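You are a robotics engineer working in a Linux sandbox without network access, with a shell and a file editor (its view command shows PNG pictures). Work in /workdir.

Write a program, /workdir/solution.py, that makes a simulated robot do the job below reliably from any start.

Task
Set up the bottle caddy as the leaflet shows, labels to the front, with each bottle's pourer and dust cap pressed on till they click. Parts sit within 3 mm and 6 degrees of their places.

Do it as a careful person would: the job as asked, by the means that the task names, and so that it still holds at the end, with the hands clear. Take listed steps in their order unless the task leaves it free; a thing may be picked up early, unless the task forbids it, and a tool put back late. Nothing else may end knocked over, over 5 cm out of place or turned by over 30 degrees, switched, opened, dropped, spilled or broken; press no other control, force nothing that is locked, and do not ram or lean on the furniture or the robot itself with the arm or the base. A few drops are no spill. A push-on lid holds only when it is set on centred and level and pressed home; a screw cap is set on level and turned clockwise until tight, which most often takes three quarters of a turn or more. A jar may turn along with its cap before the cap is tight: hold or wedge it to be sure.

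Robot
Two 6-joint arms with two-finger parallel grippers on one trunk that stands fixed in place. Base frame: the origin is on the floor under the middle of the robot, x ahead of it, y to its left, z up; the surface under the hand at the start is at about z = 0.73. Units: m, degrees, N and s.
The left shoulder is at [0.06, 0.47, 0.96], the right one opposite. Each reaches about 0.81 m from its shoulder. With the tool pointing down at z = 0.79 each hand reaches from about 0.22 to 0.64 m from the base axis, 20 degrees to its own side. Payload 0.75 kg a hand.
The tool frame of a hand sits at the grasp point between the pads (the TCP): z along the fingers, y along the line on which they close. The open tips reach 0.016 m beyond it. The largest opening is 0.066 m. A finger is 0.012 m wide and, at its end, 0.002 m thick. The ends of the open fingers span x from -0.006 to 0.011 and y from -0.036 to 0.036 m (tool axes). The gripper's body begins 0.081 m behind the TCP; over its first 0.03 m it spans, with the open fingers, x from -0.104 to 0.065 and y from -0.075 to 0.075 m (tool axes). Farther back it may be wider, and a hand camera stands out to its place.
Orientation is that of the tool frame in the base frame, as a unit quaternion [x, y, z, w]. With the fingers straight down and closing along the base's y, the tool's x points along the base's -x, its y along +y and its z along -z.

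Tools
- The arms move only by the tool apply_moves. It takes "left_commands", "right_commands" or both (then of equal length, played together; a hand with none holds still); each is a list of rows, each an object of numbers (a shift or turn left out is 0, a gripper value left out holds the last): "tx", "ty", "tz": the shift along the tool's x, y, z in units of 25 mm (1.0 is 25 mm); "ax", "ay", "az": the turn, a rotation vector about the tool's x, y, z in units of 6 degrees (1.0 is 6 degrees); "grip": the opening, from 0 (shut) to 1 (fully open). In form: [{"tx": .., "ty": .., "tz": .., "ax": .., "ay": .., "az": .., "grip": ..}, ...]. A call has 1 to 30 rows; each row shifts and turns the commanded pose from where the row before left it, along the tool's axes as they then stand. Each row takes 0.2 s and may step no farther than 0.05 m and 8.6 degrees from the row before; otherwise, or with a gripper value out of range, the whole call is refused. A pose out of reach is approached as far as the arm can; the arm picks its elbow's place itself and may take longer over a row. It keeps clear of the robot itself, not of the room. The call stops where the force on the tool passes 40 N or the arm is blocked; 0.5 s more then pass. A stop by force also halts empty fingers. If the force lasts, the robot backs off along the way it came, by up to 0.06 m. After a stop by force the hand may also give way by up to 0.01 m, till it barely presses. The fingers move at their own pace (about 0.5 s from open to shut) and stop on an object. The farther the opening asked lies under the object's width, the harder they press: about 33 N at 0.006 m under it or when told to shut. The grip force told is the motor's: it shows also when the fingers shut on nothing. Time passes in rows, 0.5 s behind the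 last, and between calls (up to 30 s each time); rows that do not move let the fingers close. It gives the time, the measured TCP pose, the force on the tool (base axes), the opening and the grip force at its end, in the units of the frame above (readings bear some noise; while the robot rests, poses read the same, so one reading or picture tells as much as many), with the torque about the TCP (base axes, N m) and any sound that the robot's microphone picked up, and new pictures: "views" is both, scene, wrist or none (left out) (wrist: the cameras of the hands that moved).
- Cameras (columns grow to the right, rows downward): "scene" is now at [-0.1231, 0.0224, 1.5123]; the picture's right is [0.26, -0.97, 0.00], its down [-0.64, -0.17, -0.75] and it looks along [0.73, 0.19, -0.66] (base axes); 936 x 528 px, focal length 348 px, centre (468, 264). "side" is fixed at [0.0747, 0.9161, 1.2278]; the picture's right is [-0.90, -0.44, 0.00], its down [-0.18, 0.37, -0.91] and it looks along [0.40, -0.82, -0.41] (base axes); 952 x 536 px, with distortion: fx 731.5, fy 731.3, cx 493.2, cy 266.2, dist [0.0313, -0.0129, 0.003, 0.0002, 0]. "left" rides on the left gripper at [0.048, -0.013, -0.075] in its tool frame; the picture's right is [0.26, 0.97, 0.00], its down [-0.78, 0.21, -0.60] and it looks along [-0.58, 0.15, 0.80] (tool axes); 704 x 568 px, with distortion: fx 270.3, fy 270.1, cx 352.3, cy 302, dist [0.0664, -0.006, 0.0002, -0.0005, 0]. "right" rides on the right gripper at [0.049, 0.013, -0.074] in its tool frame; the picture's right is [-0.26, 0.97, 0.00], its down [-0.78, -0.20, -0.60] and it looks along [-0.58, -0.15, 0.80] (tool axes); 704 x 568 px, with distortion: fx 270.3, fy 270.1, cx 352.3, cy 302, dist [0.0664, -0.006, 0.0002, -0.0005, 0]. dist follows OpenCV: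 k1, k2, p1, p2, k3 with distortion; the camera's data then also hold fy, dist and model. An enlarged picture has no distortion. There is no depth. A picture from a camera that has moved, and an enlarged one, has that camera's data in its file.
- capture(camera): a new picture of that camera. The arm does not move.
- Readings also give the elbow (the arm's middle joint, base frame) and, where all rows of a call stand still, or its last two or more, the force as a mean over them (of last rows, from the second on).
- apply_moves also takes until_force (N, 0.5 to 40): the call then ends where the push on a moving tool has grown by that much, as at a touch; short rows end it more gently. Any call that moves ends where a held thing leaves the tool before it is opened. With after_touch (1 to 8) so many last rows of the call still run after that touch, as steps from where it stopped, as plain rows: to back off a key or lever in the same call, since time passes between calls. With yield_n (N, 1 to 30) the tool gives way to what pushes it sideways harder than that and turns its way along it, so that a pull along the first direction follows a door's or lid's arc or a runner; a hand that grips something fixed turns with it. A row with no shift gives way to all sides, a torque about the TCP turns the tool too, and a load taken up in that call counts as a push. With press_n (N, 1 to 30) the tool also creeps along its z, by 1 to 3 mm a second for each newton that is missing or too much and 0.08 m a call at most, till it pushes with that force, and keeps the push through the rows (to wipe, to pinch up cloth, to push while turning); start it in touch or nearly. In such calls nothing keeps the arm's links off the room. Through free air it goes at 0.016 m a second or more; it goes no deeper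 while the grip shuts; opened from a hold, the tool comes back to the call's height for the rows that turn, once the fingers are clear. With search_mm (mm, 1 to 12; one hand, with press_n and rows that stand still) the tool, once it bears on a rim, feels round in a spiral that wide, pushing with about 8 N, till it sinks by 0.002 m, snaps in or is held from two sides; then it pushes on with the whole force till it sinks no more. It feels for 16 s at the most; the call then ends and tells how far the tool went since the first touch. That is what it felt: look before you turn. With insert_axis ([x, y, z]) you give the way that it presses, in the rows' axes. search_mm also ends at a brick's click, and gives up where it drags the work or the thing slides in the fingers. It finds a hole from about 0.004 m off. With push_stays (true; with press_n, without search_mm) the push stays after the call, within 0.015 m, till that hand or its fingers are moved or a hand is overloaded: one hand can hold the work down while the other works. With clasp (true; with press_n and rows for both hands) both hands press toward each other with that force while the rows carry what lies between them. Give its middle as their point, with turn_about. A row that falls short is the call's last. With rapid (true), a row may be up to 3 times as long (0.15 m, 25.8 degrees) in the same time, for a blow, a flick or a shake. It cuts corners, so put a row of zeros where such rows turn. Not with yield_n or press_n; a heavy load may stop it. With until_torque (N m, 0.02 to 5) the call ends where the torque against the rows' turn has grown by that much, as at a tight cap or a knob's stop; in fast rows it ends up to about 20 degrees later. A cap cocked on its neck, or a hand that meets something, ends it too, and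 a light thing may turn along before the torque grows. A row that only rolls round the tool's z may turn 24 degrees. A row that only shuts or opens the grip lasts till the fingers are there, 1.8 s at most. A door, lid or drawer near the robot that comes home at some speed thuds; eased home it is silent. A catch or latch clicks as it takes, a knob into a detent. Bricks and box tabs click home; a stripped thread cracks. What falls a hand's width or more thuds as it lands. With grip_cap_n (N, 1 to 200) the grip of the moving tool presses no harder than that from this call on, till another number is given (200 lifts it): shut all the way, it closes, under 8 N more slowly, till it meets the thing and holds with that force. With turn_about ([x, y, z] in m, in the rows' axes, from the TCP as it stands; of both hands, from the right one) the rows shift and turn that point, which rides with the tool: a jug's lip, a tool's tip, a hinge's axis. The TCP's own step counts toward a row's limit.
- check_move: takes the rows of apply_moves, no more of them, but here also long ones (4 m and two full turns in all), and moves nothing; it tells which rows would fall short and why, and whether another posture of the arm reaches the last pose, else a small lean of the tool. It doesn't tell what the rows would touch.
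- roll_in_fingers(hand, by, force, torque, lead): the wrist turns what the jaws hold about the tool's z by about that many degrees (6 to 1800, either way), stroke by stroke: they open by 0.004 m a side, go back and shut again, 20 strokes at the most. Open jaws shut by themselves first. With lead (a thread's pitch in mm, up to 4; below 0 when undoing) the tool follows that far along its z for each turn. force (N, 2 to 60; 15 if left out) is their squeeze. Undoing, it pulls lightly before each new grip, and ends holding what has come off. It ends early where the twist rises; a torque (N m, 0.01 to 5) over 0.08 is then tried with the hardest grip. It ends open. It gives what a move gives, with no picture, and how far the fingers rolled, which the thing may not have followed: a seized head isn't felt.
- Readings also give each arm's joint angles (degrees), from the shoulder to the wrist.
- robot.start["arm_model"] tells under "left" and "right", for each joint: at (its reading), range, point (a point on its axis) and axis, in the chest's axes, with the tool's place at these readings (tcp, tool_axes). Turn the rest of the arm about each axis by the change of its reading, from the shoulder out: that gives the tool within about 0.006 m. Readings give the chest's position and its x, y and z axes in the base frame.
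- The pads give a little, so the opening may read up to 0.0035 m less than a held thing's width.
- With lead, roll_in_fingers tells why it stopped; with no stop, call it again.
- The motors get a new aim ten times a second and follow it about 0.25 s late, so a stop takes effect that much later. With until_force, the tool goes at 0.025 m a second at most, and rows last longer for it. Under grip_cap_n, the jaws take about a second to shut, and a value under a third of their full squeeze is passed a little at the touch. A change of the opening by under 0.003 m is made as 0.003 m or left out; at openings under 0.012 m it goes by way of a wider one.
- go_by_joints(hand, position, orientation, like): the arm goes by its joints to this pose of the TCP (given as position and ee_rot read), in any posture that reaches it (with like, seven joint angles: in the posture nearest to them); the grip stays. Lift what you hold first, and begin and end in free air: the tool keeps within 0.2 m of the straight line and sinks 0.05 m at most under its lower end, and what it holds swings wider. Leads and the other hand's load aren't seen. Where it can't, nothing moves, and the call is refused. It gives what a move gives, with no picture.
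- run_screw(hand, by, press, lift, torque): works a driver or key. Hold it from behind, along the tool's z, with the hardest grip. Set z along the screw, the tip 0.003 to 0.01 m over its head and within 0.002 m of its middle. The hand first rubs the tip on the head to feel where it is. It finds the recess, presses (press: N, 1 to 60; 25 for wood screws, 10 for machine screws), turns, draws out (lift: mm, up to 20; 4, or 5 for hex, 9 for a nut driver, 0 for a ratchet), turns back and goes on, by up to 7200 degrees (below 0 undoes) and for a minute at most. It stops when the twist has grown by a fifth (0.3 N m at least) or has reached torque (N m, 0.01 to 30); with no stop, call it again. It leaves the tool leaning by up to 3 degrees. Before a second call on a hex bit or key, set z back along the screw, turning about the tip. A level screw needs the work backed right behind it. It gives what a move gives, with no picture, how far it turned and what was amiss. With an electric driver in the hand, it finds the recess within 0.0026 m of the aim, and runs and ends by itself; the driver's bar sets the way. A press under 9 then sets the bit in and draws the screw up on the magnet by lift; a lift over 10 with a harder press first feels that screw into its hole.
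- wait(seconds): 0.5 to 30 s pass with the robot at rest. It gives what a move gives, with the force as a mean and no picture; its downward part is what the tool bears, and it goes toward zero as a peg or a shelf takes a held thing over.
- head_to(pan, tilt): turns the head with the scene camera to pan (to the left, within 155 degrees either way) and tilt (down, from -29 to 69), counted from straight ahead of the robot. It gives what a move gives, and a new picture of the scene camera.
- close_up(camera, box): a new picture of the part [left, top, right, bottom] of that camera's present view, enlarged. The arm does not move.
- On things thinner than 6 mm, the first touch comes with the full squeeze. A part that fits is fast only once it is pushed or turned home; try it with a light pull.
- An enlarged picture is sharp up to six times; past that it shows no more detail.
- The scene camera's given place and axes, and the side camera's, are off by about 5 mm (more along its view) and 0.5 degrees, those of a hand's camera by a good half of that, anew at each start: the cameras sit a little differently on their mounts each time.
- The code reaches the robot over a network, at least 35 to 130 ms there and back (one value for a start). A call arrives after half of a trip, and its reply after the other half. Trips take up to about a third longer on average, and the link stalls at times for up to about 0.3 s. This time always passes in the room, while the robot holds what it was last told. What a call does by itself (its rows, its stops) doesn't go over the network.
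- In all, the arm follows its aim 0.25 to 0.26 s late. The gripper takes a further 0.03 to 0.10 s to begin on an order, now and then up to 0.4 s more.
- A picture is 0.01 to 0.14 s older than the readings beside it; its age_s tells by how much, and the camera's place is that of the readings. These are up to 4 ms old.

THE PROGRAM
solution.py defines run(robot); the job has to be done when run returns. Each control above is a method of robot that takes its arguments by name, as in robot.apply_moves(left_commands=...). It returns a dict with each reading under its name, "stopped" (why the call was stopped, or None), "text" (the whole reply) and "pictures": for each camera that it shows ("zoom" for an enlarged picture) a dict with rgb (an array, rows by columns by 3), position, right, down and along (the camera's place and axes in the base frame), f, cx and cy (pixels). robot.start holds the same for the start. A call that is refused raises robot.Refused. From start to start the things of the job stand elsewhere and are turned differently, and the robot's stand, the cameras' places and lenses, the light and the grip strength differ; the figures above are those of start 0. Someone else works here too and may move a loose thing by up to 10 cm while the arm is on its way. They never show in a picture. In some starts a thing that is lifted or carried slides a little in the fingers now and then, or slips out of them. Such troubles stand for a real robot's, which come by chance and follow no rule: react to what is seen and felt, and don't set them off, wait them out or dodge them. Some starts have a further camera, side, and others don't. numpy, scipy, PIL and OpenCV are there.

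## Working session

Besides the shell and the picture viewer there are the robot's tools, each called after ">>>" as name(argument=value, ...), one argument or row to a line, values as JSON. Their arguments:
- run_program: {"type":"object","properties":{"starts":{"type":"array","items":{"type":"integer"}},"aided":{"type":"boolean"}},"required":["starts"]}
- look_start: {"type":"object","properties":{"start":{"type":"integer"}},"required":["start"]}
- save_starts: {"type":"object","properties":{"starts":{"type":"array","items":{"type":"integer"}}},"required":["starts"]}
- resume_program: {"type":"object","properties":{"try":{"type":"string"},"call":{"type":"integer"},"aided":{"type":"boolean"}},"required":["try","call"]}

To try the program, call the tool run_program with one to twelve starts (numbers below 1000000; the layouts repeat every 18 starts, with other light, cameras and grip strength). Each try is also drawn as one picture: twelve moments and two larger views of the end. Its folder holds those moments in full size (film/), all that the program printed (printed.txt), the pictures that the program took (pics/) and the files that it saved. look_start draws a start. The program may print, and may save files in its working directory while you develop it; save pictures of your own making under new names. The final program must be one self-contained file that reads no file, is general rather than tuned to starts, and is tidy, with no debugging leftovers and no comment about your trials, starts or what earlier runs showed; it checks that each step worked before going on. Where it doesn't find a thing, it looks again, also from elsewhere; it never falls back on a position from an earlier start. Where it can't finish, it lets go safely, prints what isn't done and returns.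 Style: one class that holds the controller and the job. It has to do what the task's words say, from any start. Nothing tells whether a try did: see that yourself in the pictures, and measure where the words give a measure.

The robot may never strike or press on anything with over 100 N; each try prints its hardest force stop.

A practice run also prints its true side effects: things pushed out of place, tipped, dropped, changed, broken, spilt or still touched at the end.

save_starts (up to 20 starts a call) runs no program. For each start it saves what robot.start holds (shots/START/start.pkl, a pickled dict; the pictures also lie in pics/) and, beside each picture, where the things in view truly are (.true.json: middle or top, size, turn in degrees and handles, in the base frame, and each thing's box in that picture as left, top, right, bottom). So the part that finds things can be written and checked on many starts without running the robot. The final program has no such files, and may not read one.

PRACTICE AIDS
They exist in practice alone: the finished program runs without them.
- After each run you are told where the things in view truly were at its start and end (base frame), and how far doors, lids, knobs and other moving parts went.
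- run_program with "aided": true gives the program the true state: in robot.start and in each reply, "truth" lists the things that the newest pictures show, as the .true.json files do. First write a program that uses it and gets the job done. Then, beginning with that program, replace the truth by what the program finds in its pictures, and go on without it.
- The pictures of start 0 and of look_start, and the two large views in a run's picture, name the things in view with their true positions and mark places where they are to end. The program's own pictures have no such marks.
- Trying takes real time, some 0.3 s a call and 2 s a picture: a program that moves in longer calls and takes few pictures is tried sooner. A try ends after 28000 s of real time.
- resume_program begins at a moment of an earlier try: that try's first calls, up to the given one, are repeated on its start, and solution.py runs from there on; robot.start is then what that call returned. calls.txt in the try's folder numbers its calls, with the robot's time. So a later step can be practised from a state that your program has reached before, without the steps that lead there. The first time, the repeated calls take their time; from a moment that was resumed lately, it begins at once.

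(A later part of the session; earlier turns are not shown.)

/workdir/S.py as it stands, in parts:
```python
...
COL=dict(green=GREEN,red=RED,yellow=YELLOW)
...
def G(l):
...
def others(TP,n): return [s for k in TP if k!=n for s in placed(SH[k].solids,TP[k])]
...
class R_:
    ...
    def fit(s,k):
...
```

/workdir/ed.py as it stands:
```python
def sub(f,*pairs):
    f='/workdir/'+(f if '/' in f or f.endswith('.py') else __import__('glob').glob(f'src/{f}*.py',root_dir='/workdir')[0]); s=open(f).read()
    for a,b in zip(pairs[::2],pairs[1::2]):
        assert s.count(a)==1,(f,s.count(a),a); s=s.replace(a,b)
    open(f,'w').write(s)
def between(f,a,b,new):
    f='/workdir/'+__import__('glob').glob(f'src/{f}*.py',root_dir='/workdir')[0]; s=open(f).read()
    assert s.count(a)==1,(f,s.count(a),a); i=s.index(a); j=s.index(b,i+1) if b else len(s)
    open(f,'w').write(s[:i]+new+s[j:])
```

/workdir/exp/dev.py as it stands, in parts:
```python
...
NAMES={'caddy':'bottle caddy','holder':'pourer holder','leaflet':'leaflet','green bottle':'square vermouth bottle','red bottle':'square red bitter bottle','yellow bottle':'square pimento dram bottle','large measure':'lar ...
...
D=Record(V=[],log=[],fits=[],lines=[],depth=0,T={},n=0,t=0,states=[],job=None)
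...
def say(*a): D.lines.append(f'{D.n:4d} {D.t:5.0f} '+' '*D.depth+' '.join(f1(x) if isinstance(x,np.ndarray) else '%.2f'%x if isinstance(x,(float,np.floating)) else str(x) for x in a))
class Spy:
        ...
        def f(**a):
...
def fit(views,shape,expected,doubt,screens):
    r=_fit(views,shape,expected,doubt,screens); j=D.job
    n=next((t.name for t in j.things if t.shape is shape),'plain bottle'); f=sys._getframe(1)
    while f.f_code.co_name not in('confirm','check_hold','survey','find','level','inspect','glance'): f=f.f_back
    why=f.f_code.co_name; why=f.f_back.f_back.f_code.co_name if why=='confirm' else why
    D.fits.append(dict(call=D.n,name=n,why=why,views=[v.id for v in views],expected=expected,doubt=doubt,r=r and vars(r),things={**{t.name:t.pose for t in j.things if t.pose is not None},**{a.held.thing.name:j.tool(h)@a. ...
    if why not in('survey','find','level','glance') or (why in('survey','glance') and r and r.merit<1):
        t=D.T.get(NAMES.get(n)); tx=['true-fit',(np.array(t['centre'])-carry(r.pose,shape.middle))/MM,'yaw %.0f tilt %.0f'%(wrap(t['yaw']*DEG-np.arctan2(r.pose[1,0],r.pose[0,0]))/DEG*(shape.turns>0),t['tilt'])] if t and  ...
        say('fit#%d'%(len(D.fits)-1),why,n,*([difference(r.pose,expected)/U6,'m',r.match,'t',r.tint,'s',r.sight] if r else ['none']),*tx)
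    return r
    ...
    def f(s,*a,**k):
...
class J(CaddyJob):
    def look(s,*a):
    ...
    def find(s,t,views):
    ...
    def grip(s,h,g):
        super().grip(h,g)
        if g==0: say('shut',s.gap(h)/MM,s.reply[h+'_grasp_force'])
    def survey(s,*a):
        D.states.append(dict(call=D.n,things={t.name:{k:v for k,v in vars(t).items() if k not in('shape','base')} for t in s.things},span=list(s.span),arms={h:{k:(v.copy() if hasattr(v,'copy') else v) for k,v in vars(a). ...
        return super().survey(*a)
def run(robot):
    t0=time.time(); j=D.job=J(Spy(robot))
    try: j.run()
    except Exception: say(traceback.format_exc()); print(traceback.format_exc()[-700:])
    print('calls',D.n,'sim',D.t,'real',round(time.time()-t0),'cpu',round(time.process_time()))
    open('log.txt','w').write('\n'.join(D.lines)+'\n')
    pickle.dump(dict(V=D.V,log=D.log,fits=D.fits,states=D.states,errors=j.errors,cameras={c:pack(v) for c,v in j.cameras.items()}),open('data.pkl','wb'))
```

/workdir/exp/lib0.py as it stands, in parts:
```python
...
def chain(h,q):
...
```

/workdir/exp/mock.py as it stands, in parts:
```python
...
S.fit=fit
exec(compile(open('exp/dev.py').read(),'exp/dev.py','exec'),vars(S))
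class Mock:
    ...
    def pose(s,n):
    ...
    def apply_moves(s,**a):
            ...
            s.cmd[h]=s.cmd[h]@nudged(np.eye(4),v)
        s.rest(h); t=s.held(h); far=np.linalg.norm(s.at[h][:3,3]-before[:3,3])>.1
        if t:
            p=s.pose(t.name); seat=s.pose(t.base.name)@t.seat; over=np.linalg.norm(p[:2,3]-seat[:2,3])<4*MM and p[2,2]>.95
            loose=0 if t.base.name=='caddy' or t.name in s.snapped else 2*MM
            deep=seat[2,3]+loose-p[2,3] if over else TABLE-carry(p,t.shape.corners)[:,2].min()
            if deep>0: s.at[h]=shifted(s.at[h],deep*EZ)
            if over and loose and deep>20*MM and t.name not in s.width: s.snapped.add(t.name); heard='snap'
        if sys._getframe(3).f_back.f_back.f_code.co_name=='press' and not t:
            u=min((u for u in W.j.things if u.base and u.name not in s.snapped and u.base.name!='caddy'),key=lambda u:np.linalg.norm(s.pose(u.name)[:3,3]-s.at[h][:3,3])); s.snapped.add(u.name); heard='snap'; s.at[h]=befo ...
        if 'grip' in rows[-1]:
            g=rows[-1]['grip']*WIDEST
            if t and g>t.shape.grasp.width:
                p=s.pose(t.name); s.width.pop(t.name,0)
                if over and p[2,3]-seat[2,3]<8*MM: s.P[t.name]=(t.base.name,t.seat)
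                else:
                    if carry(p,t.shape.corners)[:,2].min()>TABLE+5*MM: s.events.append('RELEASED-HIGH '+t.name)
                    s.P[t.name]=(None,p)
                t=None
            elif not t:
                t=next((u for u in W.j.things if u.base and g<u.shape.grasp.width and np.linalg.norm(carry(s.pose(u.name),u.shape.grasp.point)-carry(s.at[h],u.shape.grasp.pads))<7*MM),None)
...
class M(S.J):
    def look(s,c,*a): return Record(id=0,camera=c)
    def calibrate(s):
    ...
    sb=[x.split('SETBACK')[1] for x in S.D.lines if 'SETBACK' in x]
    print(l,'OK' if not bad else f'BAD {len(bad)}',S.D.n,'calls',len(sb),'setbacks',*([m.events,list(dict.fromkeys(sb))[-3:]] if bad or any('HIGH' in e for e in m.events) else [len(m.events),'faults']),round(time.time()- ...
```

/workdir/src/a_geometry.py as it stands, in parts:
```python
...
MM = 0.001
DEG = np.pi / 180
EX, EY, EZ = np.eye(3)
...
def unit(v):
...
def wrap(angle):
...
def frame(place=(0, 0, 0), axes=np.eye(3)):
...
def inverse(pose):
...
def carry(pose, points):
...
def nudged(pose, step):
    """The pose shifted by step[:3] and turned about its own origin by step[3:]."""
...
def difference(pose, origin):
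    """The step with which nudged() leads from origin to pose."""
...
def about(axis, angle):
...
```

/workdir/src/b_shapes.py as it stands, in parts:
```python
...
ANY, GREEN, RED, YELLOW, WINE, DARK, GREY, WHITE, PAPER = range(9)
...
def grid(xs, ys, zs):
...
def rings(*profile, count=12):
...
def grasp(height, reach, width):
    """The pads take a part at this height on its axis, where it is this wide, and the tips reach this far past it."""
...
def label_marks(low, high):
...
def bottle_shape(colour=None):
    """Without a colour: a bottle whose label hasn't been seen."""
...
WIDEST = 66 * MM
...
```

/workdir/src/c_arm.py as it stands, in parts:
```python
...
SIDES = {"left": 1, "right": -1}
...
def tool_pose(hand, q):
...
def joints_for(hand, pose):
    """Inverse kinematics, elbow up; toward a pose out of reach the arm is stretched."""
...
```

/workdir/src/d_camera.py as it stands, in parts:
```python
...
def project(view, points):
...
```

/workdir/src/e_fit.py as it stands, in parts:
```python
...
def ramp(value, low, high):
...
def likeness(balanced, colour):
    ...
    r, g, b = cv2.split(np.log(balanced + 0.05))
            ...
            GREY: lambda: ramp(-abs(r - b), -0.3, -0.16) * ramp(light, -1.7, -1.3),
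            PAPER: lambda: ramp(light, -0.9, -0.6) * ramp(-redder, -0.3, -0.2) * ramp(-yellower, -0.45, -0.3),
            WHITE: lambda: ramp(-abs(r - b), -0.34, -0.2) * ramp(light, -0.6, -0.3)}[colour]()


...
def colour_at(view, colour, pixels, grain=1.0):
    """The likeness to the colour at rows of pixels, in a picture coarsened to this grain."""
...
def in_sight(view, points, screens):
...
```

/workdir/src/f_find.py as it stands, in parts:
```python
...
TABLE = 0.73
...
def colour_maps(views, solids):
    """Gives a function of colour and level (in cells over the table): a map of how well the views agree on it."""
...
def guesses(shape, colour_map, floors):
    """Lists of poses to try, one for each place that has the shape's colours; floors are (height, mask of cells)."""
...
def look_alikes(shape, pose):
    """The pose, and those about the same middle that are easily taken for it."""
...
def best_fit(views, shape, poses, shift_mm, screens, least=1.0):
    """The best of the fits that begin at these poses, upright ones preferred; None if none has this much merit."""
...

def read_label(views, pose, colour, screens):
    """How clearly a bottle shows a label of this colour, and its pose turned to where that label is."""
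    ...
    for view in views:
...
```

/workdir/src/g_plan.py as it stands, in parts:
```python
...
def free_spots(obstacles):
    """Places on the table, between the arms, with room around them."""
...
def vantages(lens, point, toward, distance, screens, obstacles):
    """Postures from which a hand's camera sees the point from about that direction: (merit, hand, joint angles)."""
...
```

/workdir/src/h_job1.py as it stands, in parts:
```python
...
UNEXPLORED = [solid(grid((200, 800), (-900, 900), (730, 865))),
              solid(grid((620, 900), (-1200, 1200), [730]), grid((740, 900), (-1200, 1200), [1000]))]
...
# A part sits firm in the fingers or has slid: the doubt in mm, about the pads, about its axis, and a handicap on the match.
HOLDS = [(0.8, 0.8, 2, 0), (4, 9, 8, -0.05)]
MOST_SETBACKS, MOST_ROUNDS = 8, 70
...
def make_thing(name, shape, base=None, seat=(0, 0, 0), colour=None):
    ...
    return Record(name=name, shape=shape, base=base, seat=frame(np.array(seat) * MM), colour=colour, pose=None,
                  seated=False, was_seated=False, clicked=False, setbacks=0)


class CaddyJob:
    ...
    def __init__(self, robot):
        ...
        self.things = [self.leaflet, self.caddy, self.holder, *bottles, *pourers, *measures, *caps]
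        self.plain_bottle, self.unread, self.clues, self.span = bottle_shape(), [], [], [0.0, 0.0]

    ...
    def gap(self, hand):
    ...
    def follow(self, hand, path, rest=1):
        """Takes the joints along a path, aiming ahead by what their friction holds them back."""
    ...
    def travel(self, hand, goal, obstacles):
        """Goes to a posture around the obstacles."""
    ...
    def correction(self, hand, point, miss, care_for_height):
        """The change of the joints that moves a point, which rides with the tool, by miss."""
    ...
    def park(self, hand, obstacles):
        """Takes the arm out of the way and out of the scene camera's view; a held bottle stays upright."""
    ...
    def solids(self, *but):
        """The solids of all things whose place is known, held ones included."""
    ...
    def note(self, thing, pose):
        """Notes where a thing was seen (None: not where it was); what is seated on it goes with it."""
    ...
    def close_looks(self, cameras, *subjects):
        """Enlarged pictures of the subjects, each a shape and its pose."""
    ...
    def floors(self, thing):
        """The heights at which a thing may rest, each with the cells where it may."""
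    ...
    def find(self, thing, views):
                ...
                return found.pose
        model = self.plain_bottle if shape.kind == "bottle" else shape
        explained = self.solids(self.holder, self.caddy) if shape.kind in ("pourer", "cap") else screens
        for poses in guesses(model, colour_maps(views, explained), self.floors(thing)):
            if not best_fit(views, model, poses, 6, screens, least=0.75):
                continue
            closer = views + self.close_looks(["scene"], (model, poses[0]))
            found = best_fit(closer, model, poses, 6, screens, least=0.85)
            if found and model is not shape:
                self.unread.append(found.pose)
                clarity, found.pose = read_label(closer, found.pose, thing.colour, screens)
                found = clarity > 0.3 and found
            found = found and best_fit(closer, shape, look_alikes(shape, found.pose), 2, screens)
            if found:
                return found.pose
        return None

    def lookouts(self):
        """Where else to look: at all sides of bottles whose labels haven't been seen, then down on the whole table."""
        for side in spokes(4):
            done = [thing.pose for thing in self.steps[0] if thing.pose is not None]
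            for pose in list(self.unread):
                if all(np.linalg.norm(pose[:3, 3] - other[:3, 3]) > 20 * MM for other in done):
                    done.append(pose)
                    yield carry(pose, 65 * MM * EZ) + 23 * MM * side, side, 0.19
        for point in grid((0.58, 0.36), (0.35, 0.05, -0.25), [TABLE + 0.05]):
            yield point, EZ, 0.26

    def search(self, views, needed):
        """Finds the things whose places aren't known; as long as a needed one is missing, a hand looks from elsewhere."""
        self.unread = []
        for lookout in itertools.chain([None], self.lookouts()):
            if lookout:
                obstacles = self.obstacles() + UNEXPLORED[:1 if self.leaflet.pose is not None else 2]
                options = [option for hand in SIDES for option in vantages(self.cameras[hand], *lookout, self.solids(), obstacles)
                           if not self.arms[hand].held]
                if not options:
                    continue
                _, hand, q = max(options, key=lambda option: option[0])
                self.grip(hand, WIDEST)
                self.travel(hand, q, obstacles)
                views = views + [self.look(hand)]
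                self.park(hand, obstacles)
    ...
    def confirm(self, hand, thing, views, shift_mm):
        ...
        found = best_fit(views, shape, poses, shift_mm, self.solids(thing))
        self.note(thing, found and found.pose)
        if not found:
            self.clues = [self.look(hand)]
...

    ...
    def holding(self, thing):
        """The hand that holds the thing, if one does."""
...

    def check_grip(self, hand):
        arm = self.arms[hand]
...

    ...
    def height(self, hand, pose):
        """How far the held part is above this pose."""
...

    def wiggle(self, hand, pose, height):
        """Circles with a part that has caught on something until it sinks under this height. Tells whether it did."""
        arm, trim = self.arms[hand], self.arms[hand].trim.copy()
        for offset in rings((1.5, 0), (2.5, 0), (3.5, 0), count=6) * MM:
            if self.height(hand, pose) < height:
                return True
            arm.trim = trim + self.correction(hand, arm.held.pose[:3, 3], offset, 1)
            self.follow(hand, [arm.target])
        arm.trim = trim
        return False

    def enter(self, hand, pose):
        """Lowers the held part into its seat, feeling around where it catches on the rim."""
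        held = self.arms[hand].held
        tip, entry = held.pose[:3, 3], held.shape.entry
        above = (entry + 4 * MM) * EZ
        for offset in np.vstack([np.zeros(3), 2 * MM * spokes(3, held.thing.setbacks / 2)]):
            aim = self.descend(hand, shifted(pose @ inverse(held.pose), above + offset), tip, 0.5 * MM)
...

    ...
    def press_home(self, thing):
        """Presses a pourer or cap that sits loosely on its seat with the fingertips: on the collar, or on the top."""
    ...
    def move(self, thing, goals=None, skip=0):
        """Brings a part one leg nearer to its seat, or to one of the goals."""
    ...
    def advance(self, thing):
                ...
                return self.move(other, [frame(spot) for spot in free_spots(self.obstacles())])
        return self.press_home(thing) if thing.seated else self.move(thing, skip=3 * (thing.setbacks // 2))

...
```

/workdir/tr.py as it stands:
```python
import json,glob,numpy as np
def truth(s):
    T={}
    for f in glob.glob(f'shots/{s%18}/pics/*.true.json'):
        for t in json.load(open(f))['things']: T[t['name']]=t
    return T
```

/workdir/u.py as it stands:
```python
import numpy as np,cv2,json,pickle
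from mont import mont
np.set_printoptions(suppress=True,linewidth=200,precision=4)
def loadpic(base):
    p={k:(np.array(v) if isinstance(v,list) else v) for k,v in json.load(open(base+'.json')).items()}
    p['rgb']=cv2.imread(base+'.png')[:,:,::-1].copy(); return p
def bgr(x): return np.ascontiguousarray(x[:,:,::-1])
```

View /workdir/v/a.png

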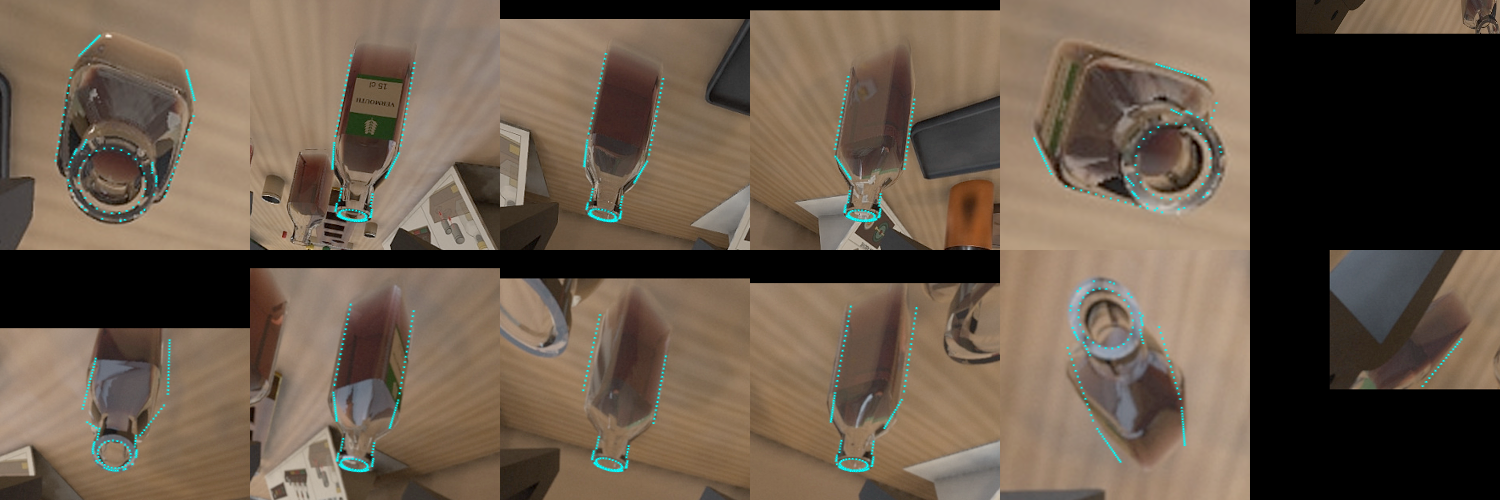

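```bash
cd /workdir && ./py - <<'E'
from ed import *
sub('e_',"PAPER: lambda: ramp(light, -0.9, -0.6) * ramp(-redder, -0.3, -0.2) * ramp(-yellower, -0.45, -0.3)","PAPER: lambda: ramp(light, -1.35, -0.95) * ramp(-redder, -0.36, -0.24) * ramp(-abs(yellower - 0.25), -0.3, -0.17)")
between('f_','def read_label',None,'''def read_label(views, pose, screens):
    """The colour of a bottle's label, and its pose turned to where that is; else None, and turned to the side least seen."""
    poses, colours = pose @ frame(axes=about(EZ, np.arange(0, 360, 5) * DEG)), (GREEN, RED, YELLOW)
    band, paper = (carry(poses, label_marks(*heights)) for heights in ((68, 77), (44, 60)))
    total, weights = np.zeros((len(colours), len(poses))), np.zeros(len(poses))
    for view in views:
        seen = [in_sight(view, points.reshape(-1, 3), screens).reshape(len(poses), -1) for points in (band, paper)]
        facing = -(unit(view.pose[:3, 3] - band.mean(1)) * poses[:, :3, 1]).sum(1)
        weight = ramp(facing, 0.15, 0.5) * ramp(np.minimum(seen[0].mean(1), seen[1].mean(1)), 0.2, 1)
        if weight.any():
            *tinted, plain = ((colour_at(view, colour, project(view, points)) * shown).sum(1) / (shown.sum(1) + 0.1)
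                              for colour, points, shown in [*((colour, band, seen[0]) for colour in colours), (PAPER, paper, seen[1])])
            total, weights = total + weight * plain * tinted, weights + weight
    clarity = total / (weights + 0.15)
    row, column = np.unravel_index((np.roll(clarity, 2, 1) + clarity + np.roll(clarity, -2, 1)).argmax(), clarity.shape)
    read_label.last = clarity.max(1)
    if clarity[row].max() > 0.3:
        return colours[row], poses[column]
    return None, poses[::18][(weights + 0.01 * poses[:, 0, 1])[::18].argmin()]
''')
E
cat > /tmp/a.py <<'E'
from S import *
import sys
np.set_printoptions(precision=2)
def line(V,TP,n):
    p=TP[n]; c,q=read_label(V,nudged(p,np.array([.001,-.001,0,0,0,0])),others(TP,n)); a=read_label.last; i=('green','red','yellow').index(n.split()[0])
    return f' {a[i]:.2f}/{np.delete(a,i).max():.2f} {wrap(difference(q,p)[5])/DEG:4.0f}'
for l in range(int(sys.argv[1]),18,2):
    V,TP,P=G(l); print(l,*[line(V,TP,c+' bottle') for c in COL],'| scene',*[line([v for v in V if v.camera=='scene'],TP,c+' bottle') for c in COL])
if sys.argv[1]=='0':
  for s,xy in((121,(.57,.317)),(116,(.662,.247))):
    r=R_(f'014_start{s}'); ks=[k for k,f in enumerate(r.fits[:657]) if len(f['views'])>30 and f['name']=='plain bottle' and f['r'] and np.linalg.norm(f['r']['pose'][:2,3]-xy)<.012 and f['r']['pose'][2,2]>.9]
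    k=max(ks[-6:],key=lambda k:r.fits[k]['r']['match']); f=r.fit(k); c,q=read_label(f.V,f.r.pose,f.screens); print(s,c,read_label.last,np.arctan2(q[1,0],q[0,0])/DEG,f.r.pose[:3,3]*1e3,np.arctan2(f.r.pose[1,0],f.r.pose[0,0])/DEG%90,f.r.match)
E
(./py /tmp/a.py 0 & ./py /tmp/a.py 1; wait) | sort -n
```

```text
0  0.82/0.04  -10  0.14/0.00    0  0.93/0.04   -5 | scene  0.86/0.06  -10  0.18/0.00  -90  0.91/0.06   -5
1  0.68/0.06    0  0.89/0.00    0  0.94/0.04    0 | scene  0.81/0.03    0  0.90/0.00    0  0.91/0.03    0
2  0.76/0.07    0  0.58/0.00    5  0.80/0.04    0 | scene  0.83/0.05    0  0.23/0.00    0  0.16/0.02 -180
3  0.14/0.07    0  0.82/0.00  -10  0.73/0.05    0 | scene  0.14/0.08 -180  0.89/0.00  -10  0.19/0.03 -180
4  0.45/0.07    5  0.04/0.00    0  0.94/0.02   -5 | scene  0.45/0.07    5  0.09/0.00  -90  0.86/0.07    0
5  0.24/0.06   90  0.81/0.00    5  0.70/0.06  -10 | scene  0.00/0.05    0  0.19/0.00    0  0.66/0.07    0
6  0.86/0.06    0  0.68/0.00    0  0.96/0.03    0 | scene  0.87/0.05    0  0.20/0.00   90  0.91/0.08    0
7  0.84/0.04   -5  0.84/0.00   -5  0.92/0.05   -5 | scene  0.91/0.05   -5  0.88/0.00   -5  0.91/0.05   -5
8  0.26/0.22  -90  0.83/0.00    0  0.89/0.08   -5 | scene  0.00/0.01  -90  0.00/0.00    0  0.88/0.11    0
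9  0.96/0.06   -5  0.65/0.00    5  0.56/0.06    0 | scene  0.91/0.04   -5  0.21/0.00    0  0.00/0.02   90
10  0.47/0.04    0  0.89/0.01    0  0.93/0.09   -5 | scene  0.00/0.02    0  0.91/0.00    0  0.81/0.00    0
11  0.82/0.02   -5  0.78/0.00   -5  0.93/0.09   -5 | scene  0.91/0.02   -5  0.90/0.00   -5  0.91/0.06    0
12  0.85/0.03   -5  0.54/0.00    0  0.89/0.04  -10 | scene  0.78/0.04   -5  0.18/0.00   90  0.91/0.05   -5
13  0.37/0.13    5  0.53/0.00    5  0.70/0.10   -5 | scene  0.00/0.05  -90  0.56/0.00    5  0.69/0.05   -5
14  0.87/0.02   -5  0.78/0.00   -5  0.74/0.07  -10 | scene  0.91/0.04    0  0.86/0.00   -5  0.73/0.08    0
15  0.63/0.05    0  0.90/0.00   -5  0.74/0.07    0 | scene  0.00/0.04    0  0.91/0.00   -5  0.16/0.12   90
16  0.91/0.03    0  0.62/0.00    0  0.66/0.05   -5 | scene  0.91/0.05    0  0.11/0.00   90  0.41/0.05   50
17  0.91/0.05   -5  0.91/0.00   -5  0.95/0.04   -5 | scene  0.91/0.05   -5  0.91/0.00   -5  0.91/0.06   -5
116 None [0.25 0.04 0.12] 119.31323177447136 [662.69 246.86 730.  ] 29.313231770616717 0.4109184968374804
121 1 [0.68 0.06 0.1 ] -179.10393590083982 [567.93 319.6  729.73] 85.89606409919938 0.5678711373299145
```

```bash
cd /workdir && ./py - <<'E'
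from ed import *
sub('f_','''    read_label.last = clarity.max(1)
    if clarity[row].max() > 0.3:
        return colours[row], poses[column]
    return None, poses[::18][(weights + 0.01 * poses[:, 0, 1])[::18].argmin()]
''','''    if clarity[row].max() > 0.45:
        return colours[row], poses[column]
    chance = clarity.max(0) - 0.15 * ramp(weights, 0, 1) - 0.01 * poses[:, 0, 1]
    return None, poses[18 * chance[::18].argmax()]
''',"else None, and turned to the side least seen.","else None, and turned to where it may be.")
between('h_','        model = self.plain_bottle','    def survey','''        explained = self.solids(self.holder, self.caddy) if shape.kind in ("pourer", "cap") else screens
        model, unread = self.plain_bottle if shape.kind == "bottle" else shape, []
        for poses in guesses(model, colour_maps(views, explained), self.floors(thing)):
            if not best_fit(views, model, poses, 6, screens, least=0.75):
                continue
            closer = views + self.close_looks(["scene"], (model, poses[0]))
            found, colour = best_fit(closer, model, poses, 6, screens, least=0.85), thing.colour
            if found and model is not shape:
                colour, found.pose = read_label(closer, found.pose, screens)
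                unread += [found] * (colour is None)
            found = found and colour == thing.colour and best_fit(closer, shape, look_alikes(shape, found.pose), 2, screens)
            if found:
                return found.pose
        thing.unread = bool(unread)
        return max(unread, key=lambda found: found.match * found.tint).pose if unread else None

    def lookouts(self, needed):
        """Where else to look: at the sides of bottles whose labels haven't been read, and down on the whole table."""
        for thing in filter(lambda thing: thing.unread, self.things):
            pose = thing.pose
            for side in (-EY, EX, -EX):
                if thing.unread:
                    yield carry(pose, (65 * EZ + 23 * side) * MM), pose[:3, :3] @ side, 0.19
        for point in grid((0.58, 0.36), (0.35, 0.05, -0.25), [TABLE + 0.05]):
            if any(map(self.lost, needed)):
                yield point, EZ, 0.26

    def search(self, views, needed):
        """Finds the things whose places aren't known; as long as a needed one is missing, a hand looks from elsewhere."""
        for lookout in itertools.chain([None], self.lookouts(needed)):
            if lookout:
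                obstacles = self.obstacles() + UNEXPLORED[:1 if self.leaflet.pose is not None else 2]
                screens = self.solids(*(thing for thing in self.things if thing.unread))
                options = [option for hand in SIDES if not self.arms[hand].held
                           for option in vantages(self.cameras[hand], *lookout, screens, obstacles)]
                if not options:
                    continue
                _, hand, q = max(options, key=lambda option: option[0])
                self.grip(hand, WIDEST)
                self.travel(hand, q, obstacles)
                views = views + [self.look(hand)]
                self.park(hand, obstacles)
            for thing in self.things:
                if thing.unread:
                    thing.pose, thing.unread = None, False
            for thing in filter(self.lost, self.things):
                self.note(thing, self.find(thing, views))

''')
sub('h_',"seated=False, was_seated","unread=False, seated=False, was_seated","self.plain_bottle, self.unread, self.clues, self.span = bottle_shape(), [], [], [0.0, 0.0]","self.plain_bottle, self.clues, self.span = bottle_shape(), [], [0.0, 0.0]",
'''    def check_grip(self''','''    def lost(self, thing):
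        return thing.pose is None and not self.holding(thing)

    def check_grip(self''',
'''        self.note(thing, found and found.pose)
''','''        if found and shape.kind == "bottle":
            colour, labelled = read_label(views, found.pose, self.solids(thing))
            if colour and (colour != thing.colour or labelled[:3, 1] @ found.pose[:3, 1] < 0.5):
                found = None
        self.note(thing, found and found.pose)
''',
'''        return self.press_home(thing) if''','''        if thing.unread:
            return self.move(thing, [frame(spot, about(EZ, -55 * DEG)) for spot in free_spots(self.obstacles())])
        return self.press_home(thing) if''')
between('h_','    def wiggle','    def enter','''    def wiggle(self, hand, pose, height):
        """Circles with a part that has caught on something, and twists a square one, until it sinks under this height.

        Tells whether it did."""
        arm, held = self.arms[hand], self.arms[hand].held
        tool, trim = tool_pose(hand, arm.target), arm.trim.copy()
        for count, offset in enumerate(rings((1.5, 0), (2.5, 0), (3.5, 0), count=7) * MM):
            if self.height(hand, pose) < height:
                return True
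            twist = about(EZ, held.shape.turns * np.sin(count * np.pi / 2) * (2 + count / 4) * DEG)
            twisted = joints_for(hand, tool @ held.pose @ frame(axes=twist) @ inverse(held.pose))
            arm.trim = trim + twisted - arm.target + self.correction(hand, held.pose[:3, 3], offset, 1)
            self.follow(hand, [arm.target])
        arm.trim = trim
        return False

''')
sub('h_',"HOLDS = [(0.8, 0.8, 2, 0), (4, 9, 8, -0.05)]","HOLDS = [(0.5, 0.3, 0.7, 0), (4, 9, 1.5, -0.15)]")
sub('exp/dev.py',"if g==0: say('shut',s.gap(h)/MM,s.reply[h+'_grasp_force'])","""if g==0:
            say('shut',s.gap(h)/MM,s.reply[h+'_grasp_force']); t=sys._getframe(1).f_locals['thing']; s.close_looks([h],(t.shape,t.pose)); D.V[-1].update(ref=t.name,stood=t.pose,truth=D.T.get(NAMES[t.name]))""",
"print(traceback.format_exc()[-700:])","print(traceback.format_exc()[-120:])")
sub('exp/mock.py',"sys._getframe(3).f_back.f_back.f_code.co_name=='press'","any(sys._getframe(i).f_code.co_name=='press' for i in range(7))","    def look(s,c,*a): return","    def look(s,c,*a): S.D.V=[{}]; return",
"if t and g>t.shape.grasp.width:","if t and g>t.shape.grasp.width:","[m.events,","[m.events[:8],")
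E
./py exp/mock.py "[4,8]" 0 0
```

```text
^^^^^^^^^^
  File "exp/dev.py", line 38, in f
    try: return inner(s,*a,**k)
                ~~~~~^^^^^^^^^^
  File "/workdir/src/h_job1.py", line 382, in confirm
    colour, labelled = read_label(views, found.pose, self.solids(thing))
                       ~~~~~~~~~~^^^^^^^^^^^^^^^^^^^^^^^^^^^^^^^^^^^^^^^
  File "/workdir/src/f_find.py", line 117, in read_label
    seen = [in_sight(view, points.reshape(-1, 3), screens).reshape(len(poses), -1) for points in (band, paper)]
            ~~~~~~~~^^^^^^^^^^^^^^^^^^^^^^^^^^^^^^^^^^^^^^
  File "/workdir/src/e_fit.py", line 58, in in_sight
    inside = in_frame(view, project(view, points))
                            ~~~~~~~^^^^^^^^^^^^^^
  File "/workdir/src/d_camera.py", line 29, in project
    local = carry(inverse(view.pose), points)
                          ^^^^^^^^^
AttributeError: 'types.SimpleNamespace' object has no attribute 'pose'

4 BAD 11 23 calls 0 setbacks [] [] 2 s
^^^^^^^^^^
  File "exp/dev.py", line 38, in f
    try: return inner(s,*a,**k)
                ~~~~~^^^^^^^^^^
  File "/workdir/src/h_job1.py", line 382, in confirm
    colour, labelled = read_label(views, found.pose, self.solids(thing))
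                       ~~~~~~~~~~^^^^^^^^^^^^^^^^^^^^^^^^^^^^^^^^^^^^^^^
  File "/workdir/src/f_find.py", line 117, in read_label
    seen = [in_sight(view, points.reshape(-1, 3), screens).reshape(len(poses), -1) for points in (band, paper)]
            ~~~~~~~~^^^^^^^^^^^^^^^^^^^^^^^^^^^^^^^^^^^^^^
  File "/workdir/src/e_fit.py", line 58, in in_sight
    inside = in_frame(view, project(view, points))
                            ~~~~~~~^^^^^^^^^^^^^^
  File "/workdir/src/d_camera.py", line 29, in project
    local = carry(inverse(view.pose), points)
                          ^^^^^^^^^
AttributeError: 'types.SimpleNamespace' object has no attribute 'pose'

8 BAD 11 4 calls 0 setbacks [] [] 2 s
```

```bash
cd /workdir && ls && wc -l src/*.py exp/*.py S.py ed.py && ls runs | tail -20 && df -h . | tail -1
```

```text
S.py
__pycache__
build.sh
ed.py
exp
lay.py
mont.py
pics
py
runs
shots
solution.py
src
src_old0
start0
summ.py
tr.py
u.py
v
    85 src/a_geometry.py
   221 src/b_shapes.py
    83 src/c_arm.py
   132 src/d_camera.py
   177 src/e_fit.py
   129 src/f_find.py
   191 src/g_plan.py
   700 src/h_job1.py
    13 exp/b1.py
    16 exp/b2.py
    14 exp/b3.py
    15 exp/b4.py
    16 exp/c1.py
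    11 exp/c2.py
    16 exp/c3.py
    26 exp/c4.py
    35 exp/c5.py
     5 exp/d1.py
     8 exp/d2.py
     7 exp/d3.py
    10 exp/d4.py
    16 exp/d5.py
    73 exp/dev.py
    31 exp/e1.py
    32 exp/e2.py
    17 exp/e3.py
    37 exp/e4.py
    20 exp/e5.py
    82 exp/e6.py
    35 exp/e7.py
    14 exp/e8.py
    24 exp/f1.py
     7 exp/f1s.py
    14 exp/f2.py
    58 exp/fit0.py
    13 exp/i1.py
    10 exp/i2.py
    17 exp/i3.py
    12 exp/i4.py
    22 exp/k1.py
    38 exp/k2.py
    26 exp/k3.py
    18 exp/k4.py
    11 exp/k5.py
    19 exp/k6.py
     9 exp/k7.py
    14 exp/l1.py
    71 exp/lib0.py
    89 exp/mock.py
    26 exp/p1.py
    12 exp/p2.py
    24 exp/p3.py
    18 exp/s1.py
    17 exp/s2.py
    13 exp/s3.py
    62 exp/sfm.py
   101 S.py
     9 ed.py
  3021 total
011_start10
011_start3
012_start22
012_start3
013_start10
013_start12
013_start3
013_start8
014_start108
014_start109
014_start110
014_start111
014_start113
014_start114
014_start115
014_start116
014_start117
014_start119
014_start120
014_start121
/dev/vda        252G  5.0G   77G   7% /
```

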